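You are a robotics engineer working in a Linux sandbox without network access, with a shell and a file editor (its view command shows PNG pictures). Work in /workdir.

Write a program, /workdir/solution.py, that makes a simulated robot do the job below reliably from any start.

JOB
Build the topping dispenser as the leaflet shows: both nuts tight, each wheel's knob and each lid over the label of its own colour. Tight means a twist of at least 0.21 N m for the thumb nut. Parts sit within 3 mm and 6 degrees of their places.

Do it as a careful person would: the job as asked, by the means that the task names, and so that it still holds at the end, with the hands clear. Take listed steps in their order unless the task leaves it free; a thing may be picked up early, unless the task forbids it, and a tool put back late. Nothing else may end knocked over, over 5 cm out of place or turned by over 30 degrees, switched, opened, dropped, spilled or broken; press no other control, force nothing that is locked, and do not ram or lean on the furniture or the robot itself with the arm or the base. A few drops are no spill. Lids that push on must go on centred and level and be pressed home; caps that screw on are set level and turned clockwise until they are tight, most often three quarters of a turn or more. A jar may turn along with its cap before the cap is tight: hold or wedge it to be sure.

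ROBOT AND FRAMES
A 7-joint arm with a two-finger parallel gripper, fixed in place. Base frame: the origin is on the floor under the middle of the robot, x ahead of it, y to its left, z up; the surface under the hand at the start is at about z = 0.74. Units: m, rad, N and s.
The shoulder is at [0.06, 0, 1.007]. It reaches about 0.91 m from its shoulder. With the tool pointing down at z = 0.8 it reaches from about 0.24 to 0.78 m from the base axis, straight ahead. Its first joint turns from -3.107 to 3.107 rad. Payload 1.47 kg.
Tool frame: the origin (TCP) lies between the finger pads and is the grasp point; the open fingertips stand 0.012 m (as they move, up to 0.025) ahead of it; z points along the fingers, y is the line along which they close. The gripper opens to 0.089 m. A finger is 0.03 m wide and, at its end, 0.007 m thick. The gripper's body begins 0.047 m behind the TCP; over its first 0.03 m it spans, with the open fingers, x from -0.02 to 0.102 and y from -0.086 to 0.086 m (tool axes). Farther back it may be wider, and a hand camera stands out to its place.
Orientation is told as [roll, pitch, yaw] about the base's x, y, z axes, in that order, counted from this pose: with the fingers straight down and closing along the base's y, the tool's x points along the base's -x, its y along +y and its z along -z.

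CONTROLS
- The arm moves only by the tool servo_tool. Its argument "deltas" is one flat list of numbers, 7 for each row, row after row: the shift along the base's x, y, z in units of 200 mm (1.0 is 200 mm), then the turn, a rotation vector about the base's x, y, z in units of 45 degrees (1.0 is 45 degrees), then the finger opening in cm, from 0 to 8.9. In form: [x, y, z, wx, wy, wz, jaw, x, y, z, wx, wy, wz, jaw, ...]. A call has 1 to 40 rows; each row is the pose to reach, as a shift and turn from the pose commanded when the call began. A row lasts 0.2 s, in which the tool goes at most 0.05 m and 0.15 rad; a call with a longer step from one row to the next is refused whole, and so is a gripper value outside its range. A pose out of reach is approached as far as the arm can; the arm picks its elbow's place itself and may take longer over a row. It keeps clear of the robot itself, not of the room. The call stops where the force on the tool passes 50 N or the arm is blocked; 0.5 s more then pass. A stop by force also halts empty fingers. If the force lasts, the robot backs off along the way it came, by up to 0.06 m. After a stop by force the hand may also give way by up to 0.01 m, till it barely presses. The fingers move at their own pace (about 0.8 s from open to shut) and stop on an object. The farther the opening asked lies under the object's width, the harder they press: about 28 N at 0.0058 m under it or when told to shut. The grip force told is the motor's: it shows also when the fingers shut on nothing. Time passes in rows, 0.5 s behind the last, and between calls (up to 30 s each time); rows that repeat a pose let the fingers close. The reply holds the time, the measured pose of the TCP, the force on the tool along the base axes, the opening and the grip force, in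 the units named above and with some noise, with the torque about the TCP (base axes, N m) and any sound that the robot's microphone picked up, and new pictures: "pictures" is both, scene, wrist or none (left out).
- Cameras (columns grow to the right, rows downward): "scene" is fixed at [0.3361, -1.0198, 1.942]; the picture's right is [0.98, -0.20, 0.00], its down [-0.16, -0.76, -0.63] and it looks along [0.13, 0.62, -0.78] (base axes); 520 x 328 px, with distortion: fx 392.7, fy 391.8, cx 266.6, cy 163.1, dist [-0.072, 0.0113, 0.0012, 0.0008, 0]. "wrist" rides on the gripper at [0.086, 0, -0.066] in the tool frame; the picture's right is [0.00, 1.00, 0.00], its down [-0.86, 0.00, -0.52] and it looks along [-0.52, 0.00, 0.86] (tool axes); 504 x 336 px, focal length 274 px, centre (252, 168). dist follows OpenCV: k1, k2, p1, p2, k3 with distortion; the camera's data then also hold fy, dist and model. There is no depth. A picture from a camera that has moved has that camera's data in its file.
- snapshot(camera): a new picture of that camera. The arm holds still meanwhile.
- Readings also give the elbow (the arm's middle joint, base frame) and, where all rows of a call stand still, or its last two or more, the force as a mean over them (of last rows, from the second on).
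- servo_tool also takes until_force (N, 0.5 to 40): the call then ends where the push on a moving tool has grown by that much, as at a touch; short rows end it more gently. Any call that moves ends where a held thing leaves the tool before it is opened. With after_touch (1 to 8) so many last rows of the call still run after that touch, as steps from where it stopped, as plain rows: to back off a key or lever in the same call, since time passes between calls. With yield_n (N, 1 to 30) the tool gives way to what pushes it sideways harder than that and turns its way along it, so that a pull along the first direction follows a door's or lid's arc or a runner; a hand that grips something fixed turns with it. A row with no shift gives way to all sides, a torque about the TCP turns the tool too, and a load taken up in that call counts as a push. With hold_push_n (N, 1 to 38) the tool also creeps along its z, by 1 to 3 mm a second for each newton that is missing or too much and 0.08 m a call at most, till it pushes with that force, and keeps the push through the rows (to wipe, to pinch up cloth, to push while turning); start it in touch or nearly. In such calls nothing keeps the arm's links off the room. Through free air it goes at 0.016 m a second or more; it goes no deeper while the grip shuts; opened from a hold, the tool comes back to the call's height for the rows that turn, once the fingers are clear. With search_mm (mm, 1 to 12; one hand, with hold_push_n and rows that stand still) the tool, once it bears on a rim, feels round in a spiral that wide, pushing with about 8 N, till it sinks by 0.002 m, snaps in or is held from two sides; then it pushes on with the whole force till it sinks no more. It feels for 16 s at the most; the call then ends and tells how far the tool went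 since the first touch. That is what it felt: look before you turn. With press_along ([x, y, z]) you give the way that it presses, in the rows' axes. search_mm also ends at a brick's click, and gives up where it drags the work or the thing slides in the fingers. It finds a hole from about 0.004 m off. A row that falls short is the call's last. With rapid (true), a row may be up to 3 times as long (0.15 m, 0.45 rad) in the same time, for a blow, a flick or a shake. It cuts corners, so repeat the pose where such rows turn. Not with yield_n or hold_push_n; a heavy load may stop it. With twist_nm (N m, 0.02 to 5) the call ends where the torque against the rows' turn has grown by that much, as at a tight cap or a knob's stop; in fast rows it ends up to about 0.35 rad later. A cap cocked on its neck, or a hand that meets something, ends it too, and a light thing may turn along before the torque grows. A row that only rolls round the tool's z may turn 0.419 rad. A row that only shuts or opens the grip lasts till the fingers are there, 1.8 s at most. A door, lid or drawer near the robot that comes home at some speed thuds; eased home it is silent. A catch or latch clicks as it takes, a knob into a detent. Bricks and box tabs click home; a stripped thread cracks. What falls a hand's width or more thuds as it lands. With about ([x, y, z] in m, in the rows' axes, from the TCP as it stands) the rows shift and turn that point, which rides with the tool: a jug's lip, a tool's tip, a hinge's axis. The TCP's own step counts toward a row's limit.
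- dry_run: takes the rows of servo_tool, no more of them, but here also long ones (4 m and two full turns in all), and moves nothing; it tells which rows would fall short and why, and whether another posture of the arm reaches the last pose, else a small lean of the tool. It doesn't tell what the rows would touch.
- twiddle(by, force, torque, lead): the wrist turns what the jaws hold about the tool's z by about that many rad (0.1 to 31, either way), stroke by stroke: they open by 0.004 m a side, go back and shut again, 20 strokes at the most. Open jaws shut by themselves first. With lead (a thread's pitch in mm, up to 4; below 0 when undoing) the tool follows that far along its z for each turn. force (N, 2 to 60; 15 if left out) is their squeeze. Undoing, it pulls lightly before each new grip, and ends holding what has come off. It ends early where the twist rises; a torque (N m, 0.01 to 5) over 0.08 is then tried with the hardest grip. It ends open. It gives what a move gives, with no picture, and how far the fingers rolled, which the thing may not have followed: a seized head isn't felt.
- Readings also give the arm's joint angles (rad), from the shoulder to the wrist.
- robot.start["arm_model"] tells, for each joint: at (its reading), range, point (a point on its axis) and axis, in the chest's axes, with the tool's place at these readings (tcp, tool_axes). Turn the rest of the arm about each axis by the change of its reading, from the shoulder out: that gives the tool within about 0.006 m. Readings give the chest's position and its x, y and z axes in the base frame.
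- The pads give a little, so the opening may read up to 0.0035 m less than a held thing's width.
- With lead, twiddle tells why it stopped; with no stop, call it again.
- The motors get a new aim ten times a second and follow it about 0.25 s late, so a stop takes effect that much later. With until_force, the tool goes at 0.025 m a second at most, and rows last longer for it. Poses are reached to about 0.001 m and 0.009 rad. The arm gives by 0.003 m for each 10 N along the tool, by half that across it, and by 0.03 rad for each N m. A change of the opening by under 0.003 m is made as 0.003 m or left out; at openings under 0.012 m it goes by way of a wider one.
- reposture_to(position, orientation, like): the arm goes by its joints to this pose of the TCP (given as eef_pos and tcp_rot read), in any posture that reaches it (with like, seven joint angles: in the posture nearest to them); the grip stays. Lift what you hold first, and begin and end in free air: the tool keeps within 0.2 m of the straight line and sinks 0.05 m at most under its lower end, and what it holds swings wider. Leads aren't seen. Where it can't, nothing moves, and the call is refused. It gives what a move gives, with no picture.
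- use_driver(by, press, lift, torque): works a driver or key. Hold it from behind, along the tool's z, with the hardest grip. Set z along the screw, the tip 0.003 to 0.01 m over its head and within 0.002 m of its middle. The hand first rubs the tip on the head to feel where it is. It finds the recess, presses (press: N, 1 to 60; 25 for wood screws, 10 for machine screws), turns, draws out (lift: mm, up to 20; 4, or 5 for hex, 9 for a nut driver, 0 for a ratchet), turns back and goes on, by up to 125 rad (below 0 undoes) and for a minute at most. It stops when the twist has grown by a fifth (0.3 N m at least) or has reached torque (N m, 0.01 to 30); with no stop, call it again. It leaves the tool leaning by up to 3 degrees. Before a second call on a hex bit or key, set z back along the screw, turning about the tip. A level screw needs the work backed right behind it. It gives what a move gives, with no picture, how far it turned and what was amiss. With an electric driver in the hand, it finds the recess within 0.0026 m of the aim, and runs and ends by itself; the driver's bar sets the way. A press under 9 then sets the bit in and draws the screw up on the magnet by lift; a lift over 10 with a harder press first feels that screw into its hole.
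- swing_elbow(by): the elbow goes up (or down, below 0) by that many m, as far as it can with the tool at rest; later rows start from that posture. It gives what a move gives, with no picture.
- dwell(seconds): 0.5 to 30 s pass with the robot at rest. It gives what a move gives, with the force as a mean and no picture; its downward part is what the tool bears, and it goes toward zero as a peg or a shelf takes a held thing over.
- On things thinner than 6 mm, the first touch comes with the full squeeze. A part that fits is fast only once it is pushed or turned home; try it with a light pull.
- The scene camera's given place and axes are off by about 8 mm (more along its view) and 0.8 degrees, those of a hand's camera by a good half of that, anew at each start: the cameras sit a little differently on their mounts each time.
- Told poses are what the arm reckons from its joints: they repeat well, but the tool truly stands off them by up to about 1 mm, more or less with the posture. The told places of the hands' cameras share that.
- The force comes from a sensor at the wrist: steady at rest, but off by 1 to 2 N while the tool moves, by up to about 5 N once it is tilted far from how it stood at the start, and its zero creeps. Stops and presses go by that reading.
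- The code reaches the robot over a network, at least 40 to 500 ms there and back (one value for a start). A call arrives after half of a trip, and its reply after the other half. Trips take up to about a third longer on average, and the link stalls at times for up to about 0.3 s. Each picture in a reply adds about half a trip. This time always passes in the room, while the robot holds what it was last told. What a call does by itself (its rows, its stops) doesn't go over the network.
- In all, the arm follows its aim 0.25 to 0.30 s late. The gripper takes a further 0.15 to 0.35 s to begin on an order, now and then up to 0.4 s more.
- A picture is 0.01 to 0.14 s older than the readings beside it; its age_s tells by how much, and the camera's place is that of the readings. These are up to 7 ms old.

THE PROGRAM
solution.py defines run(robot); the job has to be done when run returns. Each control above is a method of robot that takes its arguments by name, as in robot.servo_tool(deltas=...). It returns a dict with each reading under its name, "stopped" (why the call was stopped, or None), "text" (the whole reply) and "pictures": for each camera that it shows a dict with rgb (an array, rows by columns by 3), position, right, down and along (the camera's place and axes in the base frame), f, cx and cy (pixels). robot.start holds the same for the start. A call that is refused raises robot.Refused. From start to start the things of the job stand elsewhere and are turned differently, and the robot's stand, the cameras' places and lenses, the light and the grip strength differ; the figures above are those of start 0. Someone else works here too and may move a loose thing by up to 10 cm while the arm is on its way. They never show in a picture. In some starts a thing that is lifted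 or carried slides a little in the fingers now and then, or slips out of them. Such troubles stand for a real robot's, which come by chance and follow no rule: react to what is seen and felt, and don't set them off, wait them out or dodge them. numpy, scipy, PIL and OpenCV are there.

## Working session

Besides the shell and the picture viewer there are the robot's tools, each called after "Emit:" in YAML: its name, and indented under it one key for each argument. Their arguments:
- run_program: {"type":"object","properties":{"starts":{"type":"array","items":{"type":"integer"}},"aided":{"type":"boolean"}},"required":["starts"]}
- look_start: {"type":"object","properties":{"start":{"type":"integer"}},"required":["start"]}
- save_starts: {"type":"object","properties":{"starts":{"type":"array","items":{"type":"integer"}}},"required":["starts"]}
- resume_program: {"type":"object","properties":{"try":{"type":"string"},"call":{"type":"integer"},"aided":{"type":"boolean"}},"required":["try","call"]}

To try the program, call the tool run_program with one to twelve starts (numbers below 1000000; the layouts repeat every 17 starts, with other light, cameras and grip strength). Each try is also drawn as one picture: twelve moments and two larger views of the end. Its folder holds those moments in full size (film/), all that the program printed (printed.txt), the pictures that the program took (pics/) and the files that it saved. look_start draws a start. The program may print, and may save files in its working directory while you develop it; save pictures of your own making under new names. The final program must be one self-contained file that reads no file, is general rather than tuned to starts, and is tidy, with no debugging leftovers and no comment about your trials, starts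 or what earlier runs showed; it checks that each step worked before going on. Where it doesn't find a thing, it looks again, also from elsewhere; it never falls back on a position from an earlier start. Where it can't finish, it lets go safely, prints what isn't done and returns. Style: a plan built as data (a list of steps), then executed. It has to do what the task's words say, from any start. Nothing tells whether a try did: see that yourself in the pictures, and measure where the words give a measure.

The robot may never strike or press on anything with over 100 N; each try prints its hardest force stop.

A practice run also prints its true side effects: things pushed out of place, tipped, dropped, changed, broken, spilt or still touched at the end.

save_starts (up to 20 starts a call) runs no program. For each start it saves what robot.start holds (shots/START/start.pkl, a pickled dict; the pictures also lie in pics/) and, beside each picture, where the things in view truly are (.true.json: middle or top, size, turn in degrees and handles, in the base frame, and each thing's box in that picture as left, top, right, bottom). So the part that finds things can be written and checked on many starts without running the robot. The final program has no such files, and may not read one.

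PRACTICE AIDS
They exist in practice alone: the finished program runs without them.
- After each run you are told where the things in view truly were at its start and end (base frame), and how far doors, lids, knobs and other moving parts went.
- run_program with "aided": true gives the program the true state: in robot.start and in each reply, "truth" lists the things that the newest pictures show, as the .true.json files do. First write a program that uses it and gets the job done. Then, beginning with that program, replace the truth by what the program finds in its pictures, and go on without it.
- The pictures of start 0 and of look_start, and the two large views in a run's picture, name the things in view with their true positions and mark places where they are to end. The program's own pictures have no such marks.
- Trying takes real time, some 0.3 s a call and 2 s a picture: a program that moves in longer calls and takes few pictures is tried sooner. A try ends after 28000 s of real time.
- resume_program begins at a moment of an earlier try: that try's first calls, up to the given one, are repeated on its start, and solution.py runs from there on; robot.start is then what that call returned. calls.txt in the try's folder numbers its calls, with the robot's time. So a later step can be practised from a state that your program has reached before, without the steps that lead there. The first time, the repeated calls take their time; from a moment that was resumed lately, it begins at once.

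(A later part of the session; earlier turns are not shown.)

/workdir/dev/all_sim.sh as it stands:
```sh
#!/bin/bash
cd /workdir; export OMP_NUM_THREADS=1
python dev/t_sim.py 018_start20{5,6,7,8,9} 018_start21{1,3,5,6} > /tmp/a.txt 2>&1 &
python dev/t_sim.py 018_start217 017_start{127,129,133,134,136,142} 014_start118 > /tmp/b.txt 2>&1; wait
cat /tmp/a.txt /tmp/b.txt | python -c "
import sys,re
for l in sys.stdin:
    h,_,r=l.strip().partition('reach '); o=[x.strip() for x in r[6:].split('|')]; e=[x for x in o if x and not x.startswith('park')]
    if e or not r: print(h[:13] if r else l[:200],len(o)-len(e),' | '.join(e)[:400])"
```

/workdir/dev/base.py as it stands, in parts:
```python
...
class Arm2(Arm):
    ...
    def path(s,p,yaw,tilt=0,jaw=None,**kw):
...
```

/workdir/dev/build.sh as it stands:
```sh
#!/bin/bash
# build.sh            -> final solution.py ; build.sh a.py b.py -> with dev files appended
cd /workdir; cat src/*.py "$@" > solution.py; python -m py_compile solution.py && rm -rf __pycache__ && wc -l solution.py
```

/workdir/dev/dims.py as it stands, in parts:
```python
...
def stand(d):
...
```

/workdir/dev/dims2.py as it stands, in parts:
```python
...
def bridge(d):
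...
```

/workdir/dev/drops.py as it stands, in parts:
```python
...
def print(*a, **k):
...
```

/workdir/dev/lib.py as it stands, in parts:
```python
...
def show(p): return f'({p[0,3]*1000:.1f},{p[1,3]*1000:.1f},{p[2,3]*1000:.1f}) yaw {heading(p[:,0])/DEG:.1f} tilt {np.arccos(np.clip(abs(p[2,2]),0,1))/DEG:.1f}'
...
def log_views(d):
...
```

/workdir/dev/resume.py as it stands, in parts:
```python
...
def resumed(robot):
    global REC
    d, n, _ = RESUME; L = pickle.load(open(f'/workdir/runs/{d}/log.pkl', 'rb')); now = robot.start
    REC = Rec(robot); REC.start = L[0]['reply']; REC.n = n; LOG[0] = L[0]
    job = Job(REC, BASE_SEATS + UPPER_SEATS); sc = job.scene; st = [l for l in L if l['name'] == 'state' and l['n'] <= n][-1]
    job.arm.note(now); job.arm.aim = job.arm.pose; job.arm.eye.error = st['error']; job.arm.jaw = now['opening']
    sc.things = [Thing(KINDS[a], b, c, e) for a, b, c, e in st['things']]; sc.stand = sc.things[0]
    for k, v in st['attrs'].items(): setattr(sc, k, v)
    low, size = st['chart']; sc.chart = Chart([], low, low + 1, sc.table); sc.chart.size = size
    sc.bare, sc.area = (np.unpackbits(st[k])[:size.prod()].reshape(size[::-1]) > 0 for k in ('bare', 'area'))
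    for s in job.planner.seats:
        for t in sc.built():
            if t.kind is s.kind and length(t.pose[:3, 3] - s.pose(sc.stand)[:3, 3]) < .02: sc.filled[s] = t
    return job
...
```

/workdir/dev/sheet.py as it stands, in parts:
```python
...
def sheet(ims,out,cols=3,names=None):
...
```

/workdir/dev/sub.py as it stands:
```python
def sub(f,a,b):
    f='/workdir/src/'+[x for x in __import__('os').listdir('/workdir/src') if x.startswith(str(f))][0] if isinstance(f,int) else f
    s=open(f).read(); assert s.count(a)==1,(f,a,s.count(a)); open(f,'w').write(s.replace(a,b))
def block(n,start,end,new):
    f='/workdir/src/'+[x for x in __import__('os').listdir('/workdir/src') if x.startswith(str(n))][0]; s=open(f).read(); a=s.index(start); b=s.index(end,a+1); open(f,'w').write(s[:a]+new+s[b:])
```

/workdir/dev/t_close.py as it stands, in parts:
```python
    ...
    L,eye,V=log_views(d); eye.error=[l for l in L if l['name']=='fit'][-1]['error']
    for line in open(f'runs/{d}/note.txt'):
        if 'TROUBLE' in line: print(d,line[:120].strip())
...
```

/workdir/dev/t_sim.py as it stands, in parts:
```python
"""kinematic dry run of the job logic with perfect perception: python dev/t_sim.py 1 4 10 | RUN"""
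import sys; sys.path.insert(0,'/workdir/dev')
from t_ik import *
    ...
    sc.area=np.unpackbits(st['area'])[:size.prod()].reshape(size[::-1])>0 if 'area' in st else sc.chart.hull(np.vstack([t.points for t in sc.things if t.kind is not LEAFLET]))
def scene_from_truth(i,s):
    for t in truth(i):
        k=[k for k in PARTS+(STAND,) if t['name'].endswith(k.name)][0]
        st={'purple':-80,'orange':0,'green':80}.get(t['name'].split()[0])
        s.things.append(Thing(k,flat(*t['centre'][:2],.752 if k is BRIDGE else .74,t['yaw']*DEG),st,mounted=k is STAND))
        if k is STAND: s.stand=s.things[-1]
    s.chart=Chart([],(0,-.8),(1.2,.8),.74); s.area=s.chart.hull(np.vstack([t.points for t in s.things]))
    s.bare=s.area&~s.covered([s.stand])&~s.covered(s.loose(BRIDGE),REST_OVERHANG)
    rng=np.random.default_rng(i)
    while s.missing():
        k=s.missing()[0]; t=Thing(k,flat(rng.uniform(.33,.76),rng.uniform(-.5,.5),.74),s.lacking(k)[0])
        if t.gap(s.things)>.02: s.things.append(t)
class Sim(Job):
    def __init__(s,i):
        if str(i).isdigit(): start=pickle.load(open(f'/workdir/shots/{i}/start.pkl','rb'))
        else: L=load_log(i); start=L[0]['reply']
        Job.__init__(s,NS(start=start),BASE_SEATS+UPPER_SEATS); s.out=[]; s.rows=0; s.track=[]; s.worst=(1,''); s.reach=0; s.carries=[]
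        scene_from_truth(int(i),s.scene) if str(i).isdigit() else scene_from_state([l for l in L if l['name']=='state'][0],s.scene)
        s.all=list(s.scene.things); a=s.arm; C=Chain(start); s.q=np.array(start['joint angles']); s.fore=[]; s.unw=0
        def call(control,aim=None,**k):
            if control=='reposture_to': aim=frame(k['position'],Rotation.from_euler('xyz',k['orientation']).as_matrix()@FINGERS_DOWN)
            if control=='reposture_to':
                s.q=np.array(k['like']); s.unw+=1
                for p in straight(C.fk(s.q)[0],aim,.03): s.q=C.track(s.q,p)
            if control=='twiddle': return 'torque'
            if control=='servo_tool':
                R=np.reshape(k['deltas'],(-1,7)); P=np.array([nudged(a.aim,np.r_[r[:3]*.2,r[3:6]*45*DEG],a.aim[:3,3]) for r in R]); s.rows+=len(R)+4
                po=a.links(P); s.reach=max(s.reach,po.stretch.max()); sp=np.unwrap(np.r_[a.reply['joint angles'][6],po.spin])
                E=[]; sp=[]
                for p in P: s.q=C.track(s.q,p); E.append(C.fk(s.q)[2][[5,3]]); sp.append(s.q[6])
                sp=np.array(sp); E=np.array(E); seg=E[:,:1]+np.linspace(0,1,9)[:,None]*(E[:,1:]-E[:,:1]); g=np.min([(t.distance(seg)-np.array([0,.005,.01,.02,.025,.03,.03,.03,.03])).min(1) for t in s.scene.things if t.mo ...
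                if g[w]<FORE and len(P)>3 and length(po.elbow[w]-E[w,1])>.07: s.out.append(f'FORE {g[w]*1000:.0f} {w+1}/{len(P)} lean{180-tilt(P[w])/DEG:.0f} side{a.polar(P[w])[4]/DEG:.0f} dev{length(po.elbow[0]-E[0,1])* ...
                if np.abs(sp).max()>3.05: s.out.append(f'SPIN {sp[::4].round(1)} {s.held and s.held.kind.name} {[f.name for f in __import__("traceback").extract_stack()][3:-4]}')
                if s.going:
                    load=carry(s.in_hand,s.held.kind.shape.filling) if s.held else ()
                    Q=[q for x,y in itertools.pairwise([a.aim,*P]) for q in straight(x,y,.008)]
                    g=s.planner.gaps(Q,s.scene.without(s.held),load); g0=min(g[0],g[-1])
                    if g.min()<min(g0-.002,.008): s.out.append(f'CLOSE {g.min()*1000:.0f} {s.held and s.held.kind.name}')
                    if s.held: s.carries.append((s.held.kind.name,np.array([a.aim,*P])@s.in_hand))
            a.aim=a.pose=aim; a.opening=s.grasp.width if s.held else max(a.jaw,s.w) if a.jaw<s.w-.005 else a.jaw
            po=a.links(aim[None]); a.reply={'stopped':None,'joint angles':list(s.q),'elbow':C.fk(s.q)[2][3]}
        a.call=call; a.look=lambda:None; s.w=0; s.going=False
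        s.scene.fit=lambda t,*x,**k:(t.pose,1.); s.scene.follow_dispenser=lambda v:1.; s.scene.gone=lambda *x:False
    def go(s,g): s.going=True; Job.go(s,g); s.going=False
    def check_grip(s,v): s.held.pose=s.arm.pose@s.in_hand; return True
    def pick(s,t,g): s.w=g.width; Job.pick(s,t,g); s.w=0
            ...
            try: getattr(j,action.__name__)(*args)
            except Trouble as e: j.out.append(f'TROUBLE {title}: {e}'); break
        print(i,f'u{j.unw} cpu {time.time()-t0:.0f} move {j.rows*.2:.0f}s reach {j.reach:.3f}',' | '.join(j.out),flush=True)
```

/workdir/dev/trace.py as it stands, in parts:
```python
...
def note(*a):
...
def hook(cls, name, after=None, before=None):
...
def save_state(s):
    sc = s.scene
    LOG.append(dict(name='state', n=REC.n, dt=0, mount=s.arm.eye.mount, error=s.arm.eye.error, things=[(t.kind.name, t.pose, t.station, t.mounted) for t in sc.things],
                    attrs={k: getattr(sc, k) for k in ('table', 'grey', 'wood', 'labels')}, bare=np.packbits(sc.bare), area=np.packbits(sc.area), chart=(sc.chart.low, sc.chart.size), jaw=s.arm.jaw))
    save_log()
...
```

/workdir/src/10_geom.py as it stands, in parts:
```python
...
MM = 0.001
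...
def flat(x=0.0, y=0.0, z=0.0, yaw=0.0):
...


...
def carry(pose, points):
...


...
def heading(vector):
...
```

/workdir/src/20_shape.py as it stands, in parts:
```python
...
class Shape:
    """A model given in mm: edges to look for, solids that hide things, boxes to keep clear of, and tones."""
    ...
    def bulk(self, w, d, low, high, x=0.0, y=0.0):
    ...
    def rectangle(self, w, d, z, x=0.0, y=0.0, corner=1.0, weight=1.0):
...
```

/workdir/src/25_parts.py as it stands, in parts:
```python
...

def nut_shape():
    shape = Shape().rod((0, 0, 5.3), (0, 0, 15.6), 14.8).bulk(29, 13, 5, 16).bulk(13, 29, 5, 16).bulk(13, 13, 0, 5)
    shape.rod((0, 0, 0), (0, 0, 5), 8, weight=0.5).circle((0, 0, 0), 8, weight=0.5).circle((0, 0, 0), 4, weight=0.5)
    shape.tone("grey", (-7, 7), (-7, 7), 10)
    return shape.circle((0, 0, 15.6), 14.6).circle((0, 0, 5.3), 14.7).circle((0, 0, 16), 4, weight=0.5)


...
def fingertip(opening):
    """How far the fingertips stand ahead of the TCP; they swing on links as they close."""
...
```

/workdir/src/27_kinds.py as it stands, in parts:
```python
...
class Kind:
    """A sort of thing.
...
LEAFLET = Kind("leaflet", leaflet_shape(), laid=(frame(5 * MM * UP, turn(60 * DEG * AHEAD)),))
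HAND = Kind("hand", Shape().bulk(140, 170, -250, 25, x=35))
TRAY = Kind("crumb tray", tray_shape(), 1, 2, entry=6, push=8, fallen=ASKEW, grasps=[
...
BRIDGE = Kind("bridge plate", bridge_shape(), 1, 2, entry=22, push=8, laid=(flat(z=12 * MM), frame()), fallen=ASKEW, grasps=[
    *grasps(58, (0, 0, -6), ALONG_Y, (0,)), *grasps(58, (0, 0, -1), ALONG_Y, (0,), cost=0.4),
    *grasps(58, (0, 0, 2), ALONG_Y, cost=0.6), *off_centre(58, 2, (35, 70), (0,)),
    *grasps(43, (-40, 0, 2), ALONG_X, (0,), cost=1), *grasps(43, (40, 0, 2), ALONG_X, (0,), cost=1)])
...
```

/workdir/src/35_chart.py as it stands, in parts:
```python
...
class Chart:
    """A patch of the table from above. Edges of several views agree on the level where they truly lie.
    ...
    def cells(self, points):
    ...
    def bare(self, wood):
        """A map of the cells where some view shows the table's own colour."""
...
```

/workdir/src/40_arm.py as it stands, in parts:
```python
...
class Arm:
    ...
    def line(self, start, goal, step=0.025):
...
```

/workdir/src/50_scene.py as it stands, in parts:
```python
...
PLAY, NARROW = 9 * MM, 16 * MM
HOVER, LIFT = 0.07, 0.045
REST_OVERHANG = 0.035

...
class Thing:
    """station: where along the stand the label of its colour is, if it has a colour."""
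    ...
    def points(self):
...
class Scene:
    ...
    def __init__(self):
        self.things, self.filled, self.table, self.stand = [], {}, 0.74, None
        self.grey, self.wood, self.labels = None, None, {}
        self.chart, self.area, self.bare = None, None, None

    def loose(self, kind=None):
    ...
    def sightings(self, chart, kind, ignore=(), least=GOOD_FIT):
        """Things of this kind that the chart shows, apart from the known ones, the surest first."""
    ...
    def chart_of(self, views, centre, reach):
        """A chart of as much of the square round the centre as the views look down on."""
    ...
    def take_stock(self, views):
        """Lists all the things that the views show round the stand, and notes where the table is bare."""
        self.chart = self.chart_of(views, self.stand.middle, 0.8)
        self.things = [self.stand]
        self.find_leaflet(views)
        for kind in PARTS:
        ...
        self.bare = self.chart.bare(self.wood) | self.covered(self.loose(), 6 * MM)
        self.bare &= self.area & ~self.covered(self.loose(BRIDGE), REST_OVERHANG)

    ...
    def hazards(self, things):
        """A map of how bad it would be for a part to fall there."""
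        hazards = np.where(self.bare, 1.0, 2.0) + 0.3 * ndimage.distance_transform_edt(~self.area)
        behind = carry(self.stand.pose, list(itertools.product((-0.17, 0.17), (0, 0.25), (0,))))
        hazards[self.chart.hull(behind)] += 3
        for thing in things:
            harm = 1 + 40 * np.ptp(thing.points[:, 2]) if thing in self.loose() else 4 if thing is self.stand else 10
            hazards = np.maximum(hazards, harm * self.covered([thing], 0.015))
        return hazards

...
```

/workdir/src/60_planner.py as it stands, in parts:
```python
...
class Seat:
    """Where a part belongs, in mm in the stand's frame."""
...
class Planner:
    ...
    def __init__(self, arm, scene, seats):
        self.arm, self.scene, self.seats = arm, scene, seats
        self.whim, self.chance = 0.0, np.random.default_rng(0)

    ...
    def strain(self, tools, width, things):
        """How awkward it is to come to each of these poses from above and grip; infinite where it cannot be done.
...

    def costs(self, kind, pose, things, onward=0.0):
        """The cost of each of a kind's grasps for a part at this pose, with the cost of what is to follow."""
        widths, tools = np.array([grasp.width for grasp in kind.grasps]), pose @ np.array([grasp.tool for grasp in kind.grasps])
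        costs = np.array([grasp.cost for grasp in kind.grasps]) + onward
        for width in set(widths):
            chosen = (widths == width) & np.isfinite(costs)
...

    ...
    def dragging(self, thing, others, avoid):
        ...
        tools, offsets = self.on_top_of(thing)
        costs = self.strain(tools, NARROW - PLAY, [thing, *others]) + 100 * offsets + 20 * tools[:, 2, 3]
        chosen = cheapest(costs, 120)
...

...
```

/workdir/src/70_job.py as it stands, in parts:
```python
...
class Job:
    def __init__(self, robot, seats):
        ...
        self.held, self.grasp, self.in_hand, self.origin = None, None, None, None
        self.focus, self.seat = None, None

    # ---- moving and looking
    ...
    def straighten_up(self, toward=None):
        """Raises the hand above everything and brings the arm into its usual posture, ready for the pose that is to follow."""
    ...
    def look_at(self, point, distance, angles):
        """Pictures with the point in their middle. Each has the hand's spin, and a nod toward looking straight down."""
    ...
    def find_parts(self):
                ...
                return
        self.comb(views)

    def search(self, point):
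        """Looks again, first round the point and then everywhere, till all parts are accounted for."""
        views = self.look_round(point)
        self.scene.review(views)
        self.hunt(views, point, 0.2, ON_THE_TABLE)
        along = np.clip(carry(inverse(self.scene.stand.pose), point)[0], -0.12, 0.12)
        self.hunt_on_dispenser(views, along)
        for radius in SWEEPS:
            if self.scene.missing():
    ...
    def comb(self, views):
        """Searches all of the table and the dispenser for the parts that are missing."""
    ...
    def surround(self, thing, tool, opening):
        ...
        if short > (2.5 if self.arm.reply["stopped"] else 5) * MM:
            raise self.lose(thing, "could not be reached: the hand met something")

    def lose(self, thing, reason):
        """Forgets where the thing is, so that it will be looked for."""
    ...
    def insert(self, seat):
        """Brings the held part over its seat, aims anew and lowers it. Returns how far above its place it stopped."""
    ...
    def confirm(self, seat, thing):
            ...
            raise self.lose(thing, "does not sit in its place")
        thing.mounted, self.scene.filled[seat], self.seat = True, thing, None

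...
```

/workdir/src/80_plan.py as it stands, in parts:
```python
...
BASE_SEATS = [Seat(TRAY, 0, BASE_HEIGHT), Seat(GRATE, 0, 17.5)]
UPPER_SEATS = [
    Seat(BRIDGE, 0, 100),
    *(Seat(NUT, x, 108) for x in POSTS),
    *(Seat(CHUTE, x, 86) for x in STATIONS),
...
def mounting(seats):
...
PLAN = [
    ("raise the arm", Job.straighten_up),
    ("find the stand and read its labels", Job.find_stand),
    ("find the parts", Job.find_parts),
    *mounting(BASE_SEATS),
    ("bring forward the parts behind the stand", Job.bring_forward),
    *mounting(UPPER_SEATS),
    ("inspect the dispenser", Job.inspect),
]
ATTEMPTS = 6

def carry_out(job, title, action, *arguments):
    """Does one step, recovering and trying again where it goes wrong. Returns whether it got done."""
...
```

```bash
cd /workdir
cp -r src /tmp/src_023; python - <<'E'
import sys; sys.path.insert(0,'dev')
from sub import *
sub(25,'def nut_shape():','''def rest_shape():
    shape = Shape().block(240, 16, 0, 12).bulk(240, 16, 0, 12)
    for side in (-1, 1):
        shape.block(12, 68, 0, 12, side * 125.5).bulk(12, 68, 0, 12, side * 125.5)
        for z, weight in ((12, 1.0), (0, 0.5)):
            shape.rectangle(12, 68, z, side * 125.5, weight=weight).line((-118, side * 8, z), (118, side * 8, z), weight)
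    return shape


def nut_shape():''')
sub(27,'HAND = Kind(','REST = Kind("rest", rest_shape(), 1, 2)\nHAND = Kind(')
sub(50,"self.chart, self.area, self.bare = None, None, None","self.chart, self.top, self.area, self.bare = None, None, None, None")
sub(50,'''        """Lists all the things that the views show round the stand, and notes where the table is bare."""''','''        """Lists all the things that the views show round the stand. Maps the table's top, the area in use and what is bare."""''')
sub(50,'''        self.bare &= self.area &''','''        self.top = ndimage.binary_fill_holes(self.bare | self.area)
        self.bare &= self.area &''')
sub(50,'''        behind = carry(self.stand.pose, list(''','''        hazards += 6 * np.maximum(1 - ndimage.distance_transform_edt(self.top) * Chart.CELL / BRINK, 0)
        behind = carry(self.stand.pose, list(''')
sub(50,"harm = 1 + 40 * np.ptp(thing.points[:, 2]) if thing in self.loose() else 4 if thing is self.stand else 10","harm = 4 if thing is self.stand else 10 if thing.mounted else min(1 + 40 * np.ptp(thing.points[:, 2]), 10)")
sub(50,"REST_OVERHANG = 0.035","REST_OVERHANG, BRINK = 0.035, 0.09")
sub(60,"self.whim, self.chance = 0.0, np.random.default_rng(0)","self.whim, self.chance, self.balked = 0.0, np.random.default_rng(0), []")
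sub(60,'''    def costs(self, kind, pose, things, onward=0.0):''','''    def misgivings(self, tools):
        """What speaks against each pose because the hand has met something there before; twice rules it out."""
        times = np.zeros(len(tools))
        for balked in self.balked:
            apart = np.linalg.norm((tools - balked)[:, :3] @ (0, 0, fingertip(NARROW), 1), axis=1)
            times += (apart < 0.02) & (np.abs(tools[:, :3, 1] @ balked[:3, 1]) > 0.9)
        return np.where(times < 2, times, np.inf)

    def costs(self, kind, pose, things, onward=0.0):''')
sub(60,"for grasp in kind.grasps]) + onward\n","for grasp in kind.grasps]) + self.misgivings(tools) + onward\n")
sub(60,"costs = self.strain(tools, NARROW - PLAY, [thing, *others]) + 100 * offsets + 20 * tools[:, 2, 3]","costs = self.strain(tools, NARROW - PLAY, [thing, *others]) + self.misgivings(tools) + 100 * offsets + 20 * tools[:, 2, 3]")
sub(70,'''* MM:
            raise self.lose(thing, "could not''','''* MM:
            self.planner.balked.append(tool)
            raise self.lose(thing, "could not''')
sub(70,"        self.focus, self.seat = None, None\n","        self.focus, self.seat, self.rest_sites = None, None, []\n")
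sub(70,'''                return
        self.comb(views)
''','''                break
        self.comb(views)
        self.rest_sites = [bridge.middle for bridge in self.scene.loose(BRIDGE)]

    def find_rest(self):
        """Notes the rest that the bridge plate lay on, so that the hand can keep clear of it."""
        for site in self.rest_sites:
            views = self.look_at(site, 0.3, ((110, 10), (0, 10), (-110, 10)))
            self.scene.things += self.scene.sightings(self.scene.chart_of(views, site, 0.25), REST)[:1]
''')
sub(70,"        thing.mounted, self.scene.filled[seat], self.seat = True, thing, None","        thing.mounted, self.scene.filled[seat], self.seat, self.planner.balked = True, thing, None, []")
sub(80,'''UPPER_SEATS = [
    Seat(BRIDGE, 0, 100),
''','''BRIDGE_SEATS = [Seat(BRIDGE, 0, 100)]
UPPER_SEATS = [
''')
sub(80,'''    *mounting(UPPER_SEATS),''','''    *mounting(BRIDGE_SEATS),
    ("find the bridge plate's empty rest", Job.find_rest),
    *mounting(UPPER_SEATS),''')
sub(80,"ATTEMPTS = 6","ATTEMPTS = 8")
sub(80,"BASE_SEATS + UPPER_SEATS","BASE_SEATS + BRIDGE_SEATS + UPPER_SEATS")
E
grep -l "BASE_SEATS *+ *UPPER" dev/*.py | xargs sed -i 's/BASE_SEATS *+ *UPPER_SEATS/BASE_SEATS+BRIDGE_SEATS+UPPER_SEATS/'
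sed -i 's/(STAND, *LEAFLET)}/(STAND,LEAFLET,REST)}/' dev/*.py
python - <<'E'
import sys; sys.path.insert(0,'dev')
from sub import *
sub('dev/trace.py',"area=np.packbits(sc.area),","area=np.packbits(sc.area), top=np.packbits(sc.top),")
open('dev/trace.py','a').write("hook(Job, 'find_rest', lambda s, r, st: note('REST', s.rest_sites, [show(t.pose) for t in s.scene.things if t.kind is REST]))\n")
sub('dev/resume.py',"    for s in job.planner.seats:","    sc.top = np.unpackbits(st['top'])[:size.prod()].reshape(size[::-1]) > 0 if 'top' in st else ndimage.binary_dilation(sc.area, iterations=12)\n    for s in job.planner.seats:")
sub('dev/t_sim.py',"def scene_from_truth","    sc.top=np.unpackbits(st['top'])[:size.prod()].reshape(size[::-1])>0 if 'top' in st else ndimage.binary_dilation(sc.area,iterations=12)\ndef scene_from_truth")
sub('dev/t_sim.py',"    def check_grip(s,v)","    def find_rest(s):\n        s.look_at(s.rest0[:3,3],.3,((110,10),(0,10),(-110,10))); t=Thing(REST,flat(*s.rest0[:2,3],s.scene.table,heading(s.rest0[:,0]))); s.scene.things.append(t); s.all.append(t)\n    def check_grip(s,v)")
sub('dev/t_sim.py',"s.all=list(s.scene.things); a=s.arm;","s.all=list(s.scene.things); s.rest0=s.scene.loose(BRIDGE)[0].pose; a=s.arm;")
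E
cat > dev/t_top.py <<'E'
import sys; sys.path.insert(0,'/workdir/dev')
from t_sim import *
ims=[]
for d in sys.argv[2:]:
    L,eye,V=log_views(d); st=[l for l in L if l['name']=='state'][0]; eye.error=st['error']
    n0=[int(l[1:l.index(']')]) for l in open(f'runs/{d}/note.txt') if '] cal' in l][-1]
    W=[v for v in V if n0<v.n<=st['n']]; im=None
    for col,real in (((0,0,255),0),((255,0,0),1)):
        j=Sim(d); sc=j.scene; sc.chart.views=W
        top=ndimage.binary_fill_holes(sc.chart.bare(sc.wood)|sc.area); sc.top=top if real else np.pad(np.ones_like(top)[1:,1:],((1,0),(1,0)))
        if im is None:
            im=np.dstack([top*100+sc.area*40+sc.bare*40+60]*3).astype(np.uint8)
            for t in sc.things: cv2.polylines(im,[cv2.convexHull(sc.chart.cells(t.points))],True,(0,0,0),1)
        j.straighten_up()
        for title,action,*args in PLAN[3:-1]:
            try: getattr(j,action.__name__)(*args)
            except Trouble as e: j.out.append(f'TROUBLE {title}: {e}'); break
        for n,P in j.carries: cv2.polylines(im,[sc.chart.cells(P[:,:3,3])],False,col,1)
        print(d,real,round(sum(np.linalg.norm(np.diff(P[:,:3,3],axis=0),axis=1).sum() for n,P in j.carries),2),[o for o in j.out if not o.startswith('park')])
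    im=np.ascontiguousarray(im.transpose(1,0,2)[::-1,::-1]); o=Image.new('RGB',(640,440)); o.paste(Image.fromarray(im)); ims.append(o)
sheet(ims,sys.argv[1],2)
E
export OMP_NUM_THREADS=1; python dev/t_top.py v/top1.png 017_start129 023_start313 & python dev/t_top.py v/top2.png 023_start307 023_start318; wait; python -c "
from PIL import Image
a,b=Image.open('v/top1.png'),Image.open('v/top2.png'); c=Image.new('RGB',(1280,880)); c.paste(a); c.paste(b,(0,440)); c.save('v/top.png')"
```

```text
023_start307 0 9.27 ['DRAG grate r0.80>0.70 lean20']
023_start307 1 9.2 ['DRAG grate r0.80>0.70 lean20']
023_start318 0 8.93 []
023_start318 1 8.76 []
017_start129 0 10.22 ['DRAG chute r0.82>0.77 lean30']
017_start129 1 10.1 ['DRAG chute r0.82>0.77 lean30']
023_start313 0 9.39 []
023_start313 1 8.86 []
```

View /workdir/v/top.png

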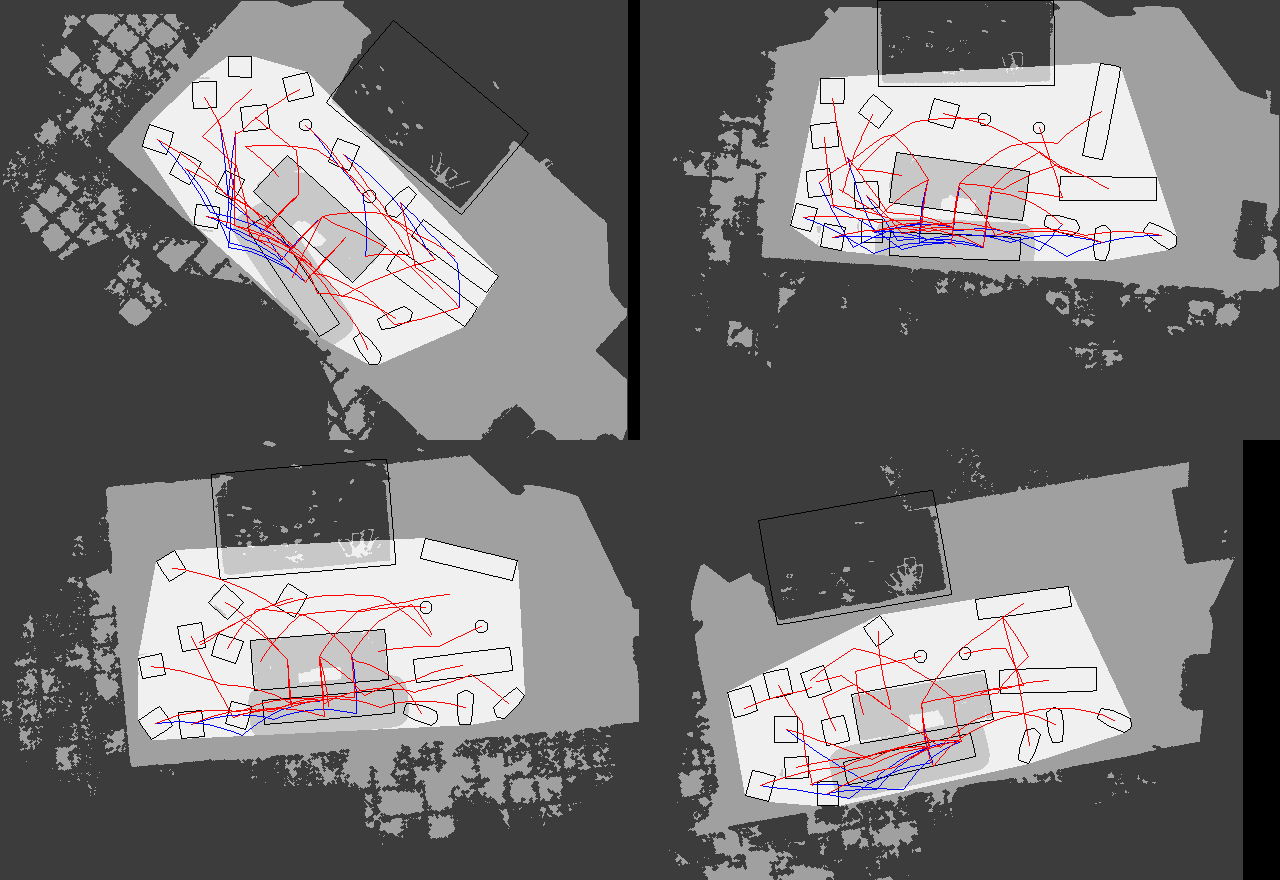

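```bash
cd /workdir && python - <<'E'
import sys; sys.path.insert(0,'dev')
from sub import *
sub(50,"self.chart, self.top, self.area, self.bare = None, None, None, None","self.chart, self.area, self.bare = None, None, None")
sub(50,'''        """Lists all the things that the views show round the stand. Maps the table's top, the area in use and what is bare."""''','''        """Lists all the things that the views show round the stand, and notes where the table is bare."""''')
sub(50,'''        self.top = ndimage.binary_fill_holes(self.bare | self.area)
''','')
sub(50,"distance_transform_edt(self.top)","distance_transform_edt(self.area)")
sub(50,"0.035, 0.09","0.035, 0.07")
sub(50,'"""A map of how bad it would be for a part to fall there."""','"""A map of how bad it would be for a part to fall there. The table may end where the area in use does."""')
sub('dev/trace.py'," top=np.packbits(sc.top),","")
import re
for f in ('dev/resume.py','dev/t_sim.py'):
    s=open(f).read(); open(f,'w').write(re.sub(r'    sc\.top ?=.*\n','',s))
E
cat > /tmp/r.py <<'E'
RESUME=('023_start313',227,0)
def trial(job):
    job.rest_sites=[np.array([.425,.077,.756])]
    print(carry_out(job,*[p for p in PLAN if len(p)>2 and p[2] not in job.scene.filled][0]))
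    job.find_rest()
E
dev/build.sh dev/wrap.py dev/trace.py dev/resume.py /tmp/r.py; grep -n "SEARCH" runs/023_start313/note.txt | head -3; dev/all_sim.sh
```

```text
2266 solution.py
144:[236]  SEARCH [ 0.44  -0.078  0.81 ]
156:[268]  SEARCH [ 0.414 -0.112  0.758]
169:[302]  SEARCH [ 0.414 -0.112  0.758]
018_start205  3 DRAG grate r0.80>0.70 lean20
017_start129  5 DRAG chute r0.82>0.77 lean30
```

```bash
cd /workdir && cat > /tmp/r.py <<'E'
RESUME=('023_start313',236,1)
def trial(job):
    job.rest_sites=[np.array([.425,.077,.756])]
    job.find_rest()
    job.search(np.array([0.44,-0.078,0.81]))
E
dev/build.sh dev/wrap.py dev/trace.py dev/resume.py /tmp/r.py
```

```text
2266 solution.py
```

Emit:
resume_program:
  try: "023_start313"
  call: 236

```text
start 313: the program ran to its end; ended at 1081 s after 63 calls; force stops 0; side effects: none; picture: runs/024_start313/film.png
truly, at the start (base frame, m): dispenser stand middle [0.574, 0.067, 0.801], turned -98.0 degrees; crumb tray middle [0.569, -0.305, 0.748], turned -90.0 degrees; tray grate middle [0.762, -0.288, 0.749], turned -11.0 degrees; bridge plate middle [0.425, 0.077, 0.756], turned -92.0 degrees; chute middle [0.498, 0.455, 0.77], turned 75.0 degrees; hopper middle [0.701, 0.404, 0.789], turned -174.0 degrees; purple hopper lid middle [0.761, 0.276, 0.752], turned 141.0 degrees; chute middle [0.448, 0.383, 0.77], turned -100.0 degrees; orange paddle wheel middle [0.451, -0.437, 0.757], turned 148.0 degrees; hopper middle [0.583, 0.417, 0.789], turned 97.0 degrees; orange hopper lid middle [0.812, 0.384, 0.752], turned -90.0 degrees; chute middle [0.464, 0.285, 0.77], turned -91.0 degrees; green paddle wheel middle [0.479, -0.19, 0.757], turned 164.0 degrees; hopper middle [0.553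, 0.299, 0.789], turned -87.0 degrees; green hopper lid middle [0.757, 0.107, 0.752], turned -16.0 degrees; thumb nut middle [0.721, -0.132, 0.748], turned -172.0 degrees
truly, at the end (base frame, m): dispenser stand middle [0.574, 0.067, 0.801], turned -98.0 degrees; crumb tray middle [0.582, 0.065, 0.762], turned -98.0 degrees; tray grate middle [0.582, 0.065, 0.767], turned 82.0 degrees; bridge plate middle [0.583, 0.066, 0.844], turned -98.0 degrees; chute middle [0.583, 0.066, 0.856], turned -98.0 degrees; purple paddle wheel middle [0.584, 0.147, 0.872], turned -98.0 degrees; hopper middle [0.701, 0.404, 0.789], turned -174.0 degrees; purple hopper lid middle [0.761, 0.276, 0.752], turned 141.0 degrees; chute middle [0.593, 0.145, 0.856], turned -98.0 degrees; orange paddle wheel middle [0.572, 0.067, 0.872], turned -98.0 degrees; hopper middle [0.583, 0.417, 0.789], turned 97.0 degrees; orange hopper lid middle [0.812, 0.384, 0.752], turned -90.0 degrees; chute middle [0.572, -0.013, 0.856], turned 82.0 degrees; green paddle wheel middle [0.563, -0.011, 0.872], turned -98.0 degrees; hopper middle [0.553, 0.299, 0.789], turned -87.0 degrees; green hopper lid middle [0.607, -0.212, 0.752], turned -60.0 degrees
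mount the right paddle wheel True
```

```bash
cd /workdir && cut -c1-190 runs/024_start313/note.txt | grep -v "disp\|feel short" | head -30; cat > /tmp/r.py <<'E'
RESUME=('023_start313',236,1)
def trial(job):
    job.search(np.array([0.44,-0.078,0.81]))
E
dev/build.sh dev/wrap.py dev/trace.py dev/resume.py /tmp/r.py
```

```text
[242] REST [array([0.425, 0.077, 0.756])] ['(425.8,77.8,741.1) yaw 87.4 tilt 0.0']
[242]  SEARCH [ 0.44  -0.078  0.81 ]
[249]   straighten [0.386, -0.625, -0.403, 2.339, -0.024, 1.307, -1.536]
[260]   straighten [-0.766, -0.623, 0.382, 2.344, 0.017, 1.307, 1.536]
[264]   review gone [] new [] missing ['paddle wheel']
[264]   weigh paddle wheel 50 0.74 [ 414. -111.  758.] t5 | 0.73 [ 414. -111.  758.] t5
[270]   straighten [-0.066, -0.763, -0.403, 2.873, -0.199, 0.677, -0.319]
[274]   weigh paddle wheel 57 0.70 [ 414. -112.  758.] t3 | 0.70 [ 414. -112.  758.] t3
[274]   FOUND paddle wheel 80 0.00 [ 414. -112.  758.] t0
[274] MOUNT paddle wheel 80 t 1013.2
[274]  PARK paddle wheel (414.2,-111.8,741.1) yaw -154.2 tilt 0.0 to (547.9,-312.7,741.1) yaw -120.0 tilt 0.0
[274]  pick paddle wheel (414.2,-111.8,741.1) yaw -154.2 tilt 0.0 cost 0.8 w 0.038 polar [-0.332  0.381  0.771  0.789 -0.    -0.   ]
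[276]   fit paddle wheel [-0.  -0.2  0. ] [-0.   0.   0.1] 0.72 | in stand (198.8,-134.8,-0.0) yaw -56.3 tilt 0.0
[279]   picked 0.038 [-0.494, -0.023, 0.162, 2.559, 0.003, 0.604, 0.784]
[281]   grip paddle wheel [0.2 0.5 0.2] [ 0.3 -0.1  0.5] True
[284]   lowered (548.7,-313.1,741.1) yaw -120.2 tilt 0.0
[284]  pick paddle wheel (548.7,-313.1,741.1) yaw -120.2 tilt 0.0 cost 0.0 w 0.026000000000000002 polar [-0.573  0.541  0.769 -0.045  0.     0.   ]
[286]   fit paddle wheel [-0.4  0.1 -0. ] [0.  0.  0.4] 0.73 | in stand (379.6,26.2,-0.0) yaw -21.9 tilt 0.0
[289]   picked 0.0268 [-0.768, 0.436, 0.208, 1.939, -0.113, 0.775, 0.019]
[292]   grip paddle wheel [-0.   0.1 -0.5] [0.5 0.4 0.3] True
[294]   INSERTED paddle wheel 0.7
[299]   CONFIRMED paddle wheel [2.3 0.5 1.4] [  0.6 -12.4   0.1]
2264 solution.py
```

Emit:
resume_program:
  try: "023_start313"
  call: 236

```text
start 313: the program ran to its end; ended at 1238 s after 119 calls; force stops 0; side effects: none; picture: runs/025_start313/film.png
truly, at the start (base frame, m): dispenser stand middle [0.574, 0.067, 0.801], turned -98.0 degrees; crumb tray middle [0.569, -0.305, 0.748], turned -90.0 degrees; tray grate middle [0.762, -0.288, 0.749], turned -11.0 degrees; bridge plate middle [0.425, 0.077, 0.756], turned -92.0 degrees; chute middle [0.498, 0.455, 0.77], turned 75.0 degrees; hopper middle [0.701, 0.404, 0.789], turned -174.0 degrees; purple hopper lid middle [0.761, 0.276, 0.752], turned 141.0 degrees; chute middle [0.448, 0.383, 0.77], turned -100.0 degrees; orange paddle wheel middle [0.451, -0.437, 0.757], turned 148.0 degrees; hopper middle [0.583, 0.417, 0.789], turned 97.0 degrees; orange hopper lid middle [0.812, 0.384, 0.752], turned -90.0 degrees; chute middle [0.464, 0.285, 0.77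], turned -91.0 degrees; green paddle wheel middle [0.479, -0.19, 0.757], turned 164.0 degrees; hopper middle [0.553, 0.299, 0.789], turned -87.0 degrees; green hopper lid middle [0.757, 0.107, 0.752], turned -16.0 degrees; thumb nut middle [0.721, -0.132, 0.748], turned -172.0 degrees
truly, at the end (base frame, m): dispenser stand middle [0.574, 0.067, 0.801], turned -98.0 degrees; crumb tray middle [0.582, 0.065, 0.762], turned -98.0 degrees; tray grate middle [0.582, 0.065, 0.767], turned 82.0 degrees; bridge plate middle [0.583, 0.066, 0.844], turned -98.0 degrees; chute middle [0.583, 0.066, 0.856], turned -98.0 degrees; purple paddle wheel middle [0.584, 0.147, 0.872], turned -98.0 degrees; hopper middle [0.701, 0.404, 0.789], turned -174.0 degrees; purple hopper lid middle [0.761, 0.276, 0.752], turned 141.0 degrees; chute middle [0.593, 0.145, 0.856], turned -98.0 degrees; orange paddle wheel middle [0.572, 0.067, 0.872], turned -98.0 degrees; hopper middle [0.583, 0.417, 0.789], turned 97.0 degrees; orange hopper lid middle [0.812, 0.384, 0.752], turned -90.0 degrees; chute middle [0.572, -0.013, 0.856], turned 82.0 degrees; green paddle wheel middle [0.563, -0.013, 0.872], turned -98.0 degrees; hopper middle [0.553, 0.299, 0.789], turned -87.0 degrees; green hopper lid middle [0.607, -0.212, 0.752], turned -60.0 degrees
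mount the right paddle wheel: the paddle wheel could not be reached: the hand met something
mount the right paddle wheel: the paddle wheel could not be reached: the hand met something
mount the right paddle wheel True
```

```bash
cd /workdir && awk 'length>130' src/*.py; dev/build.sh dev/wrap.py dev/trace.py
```

```text
2237 solution.py
```

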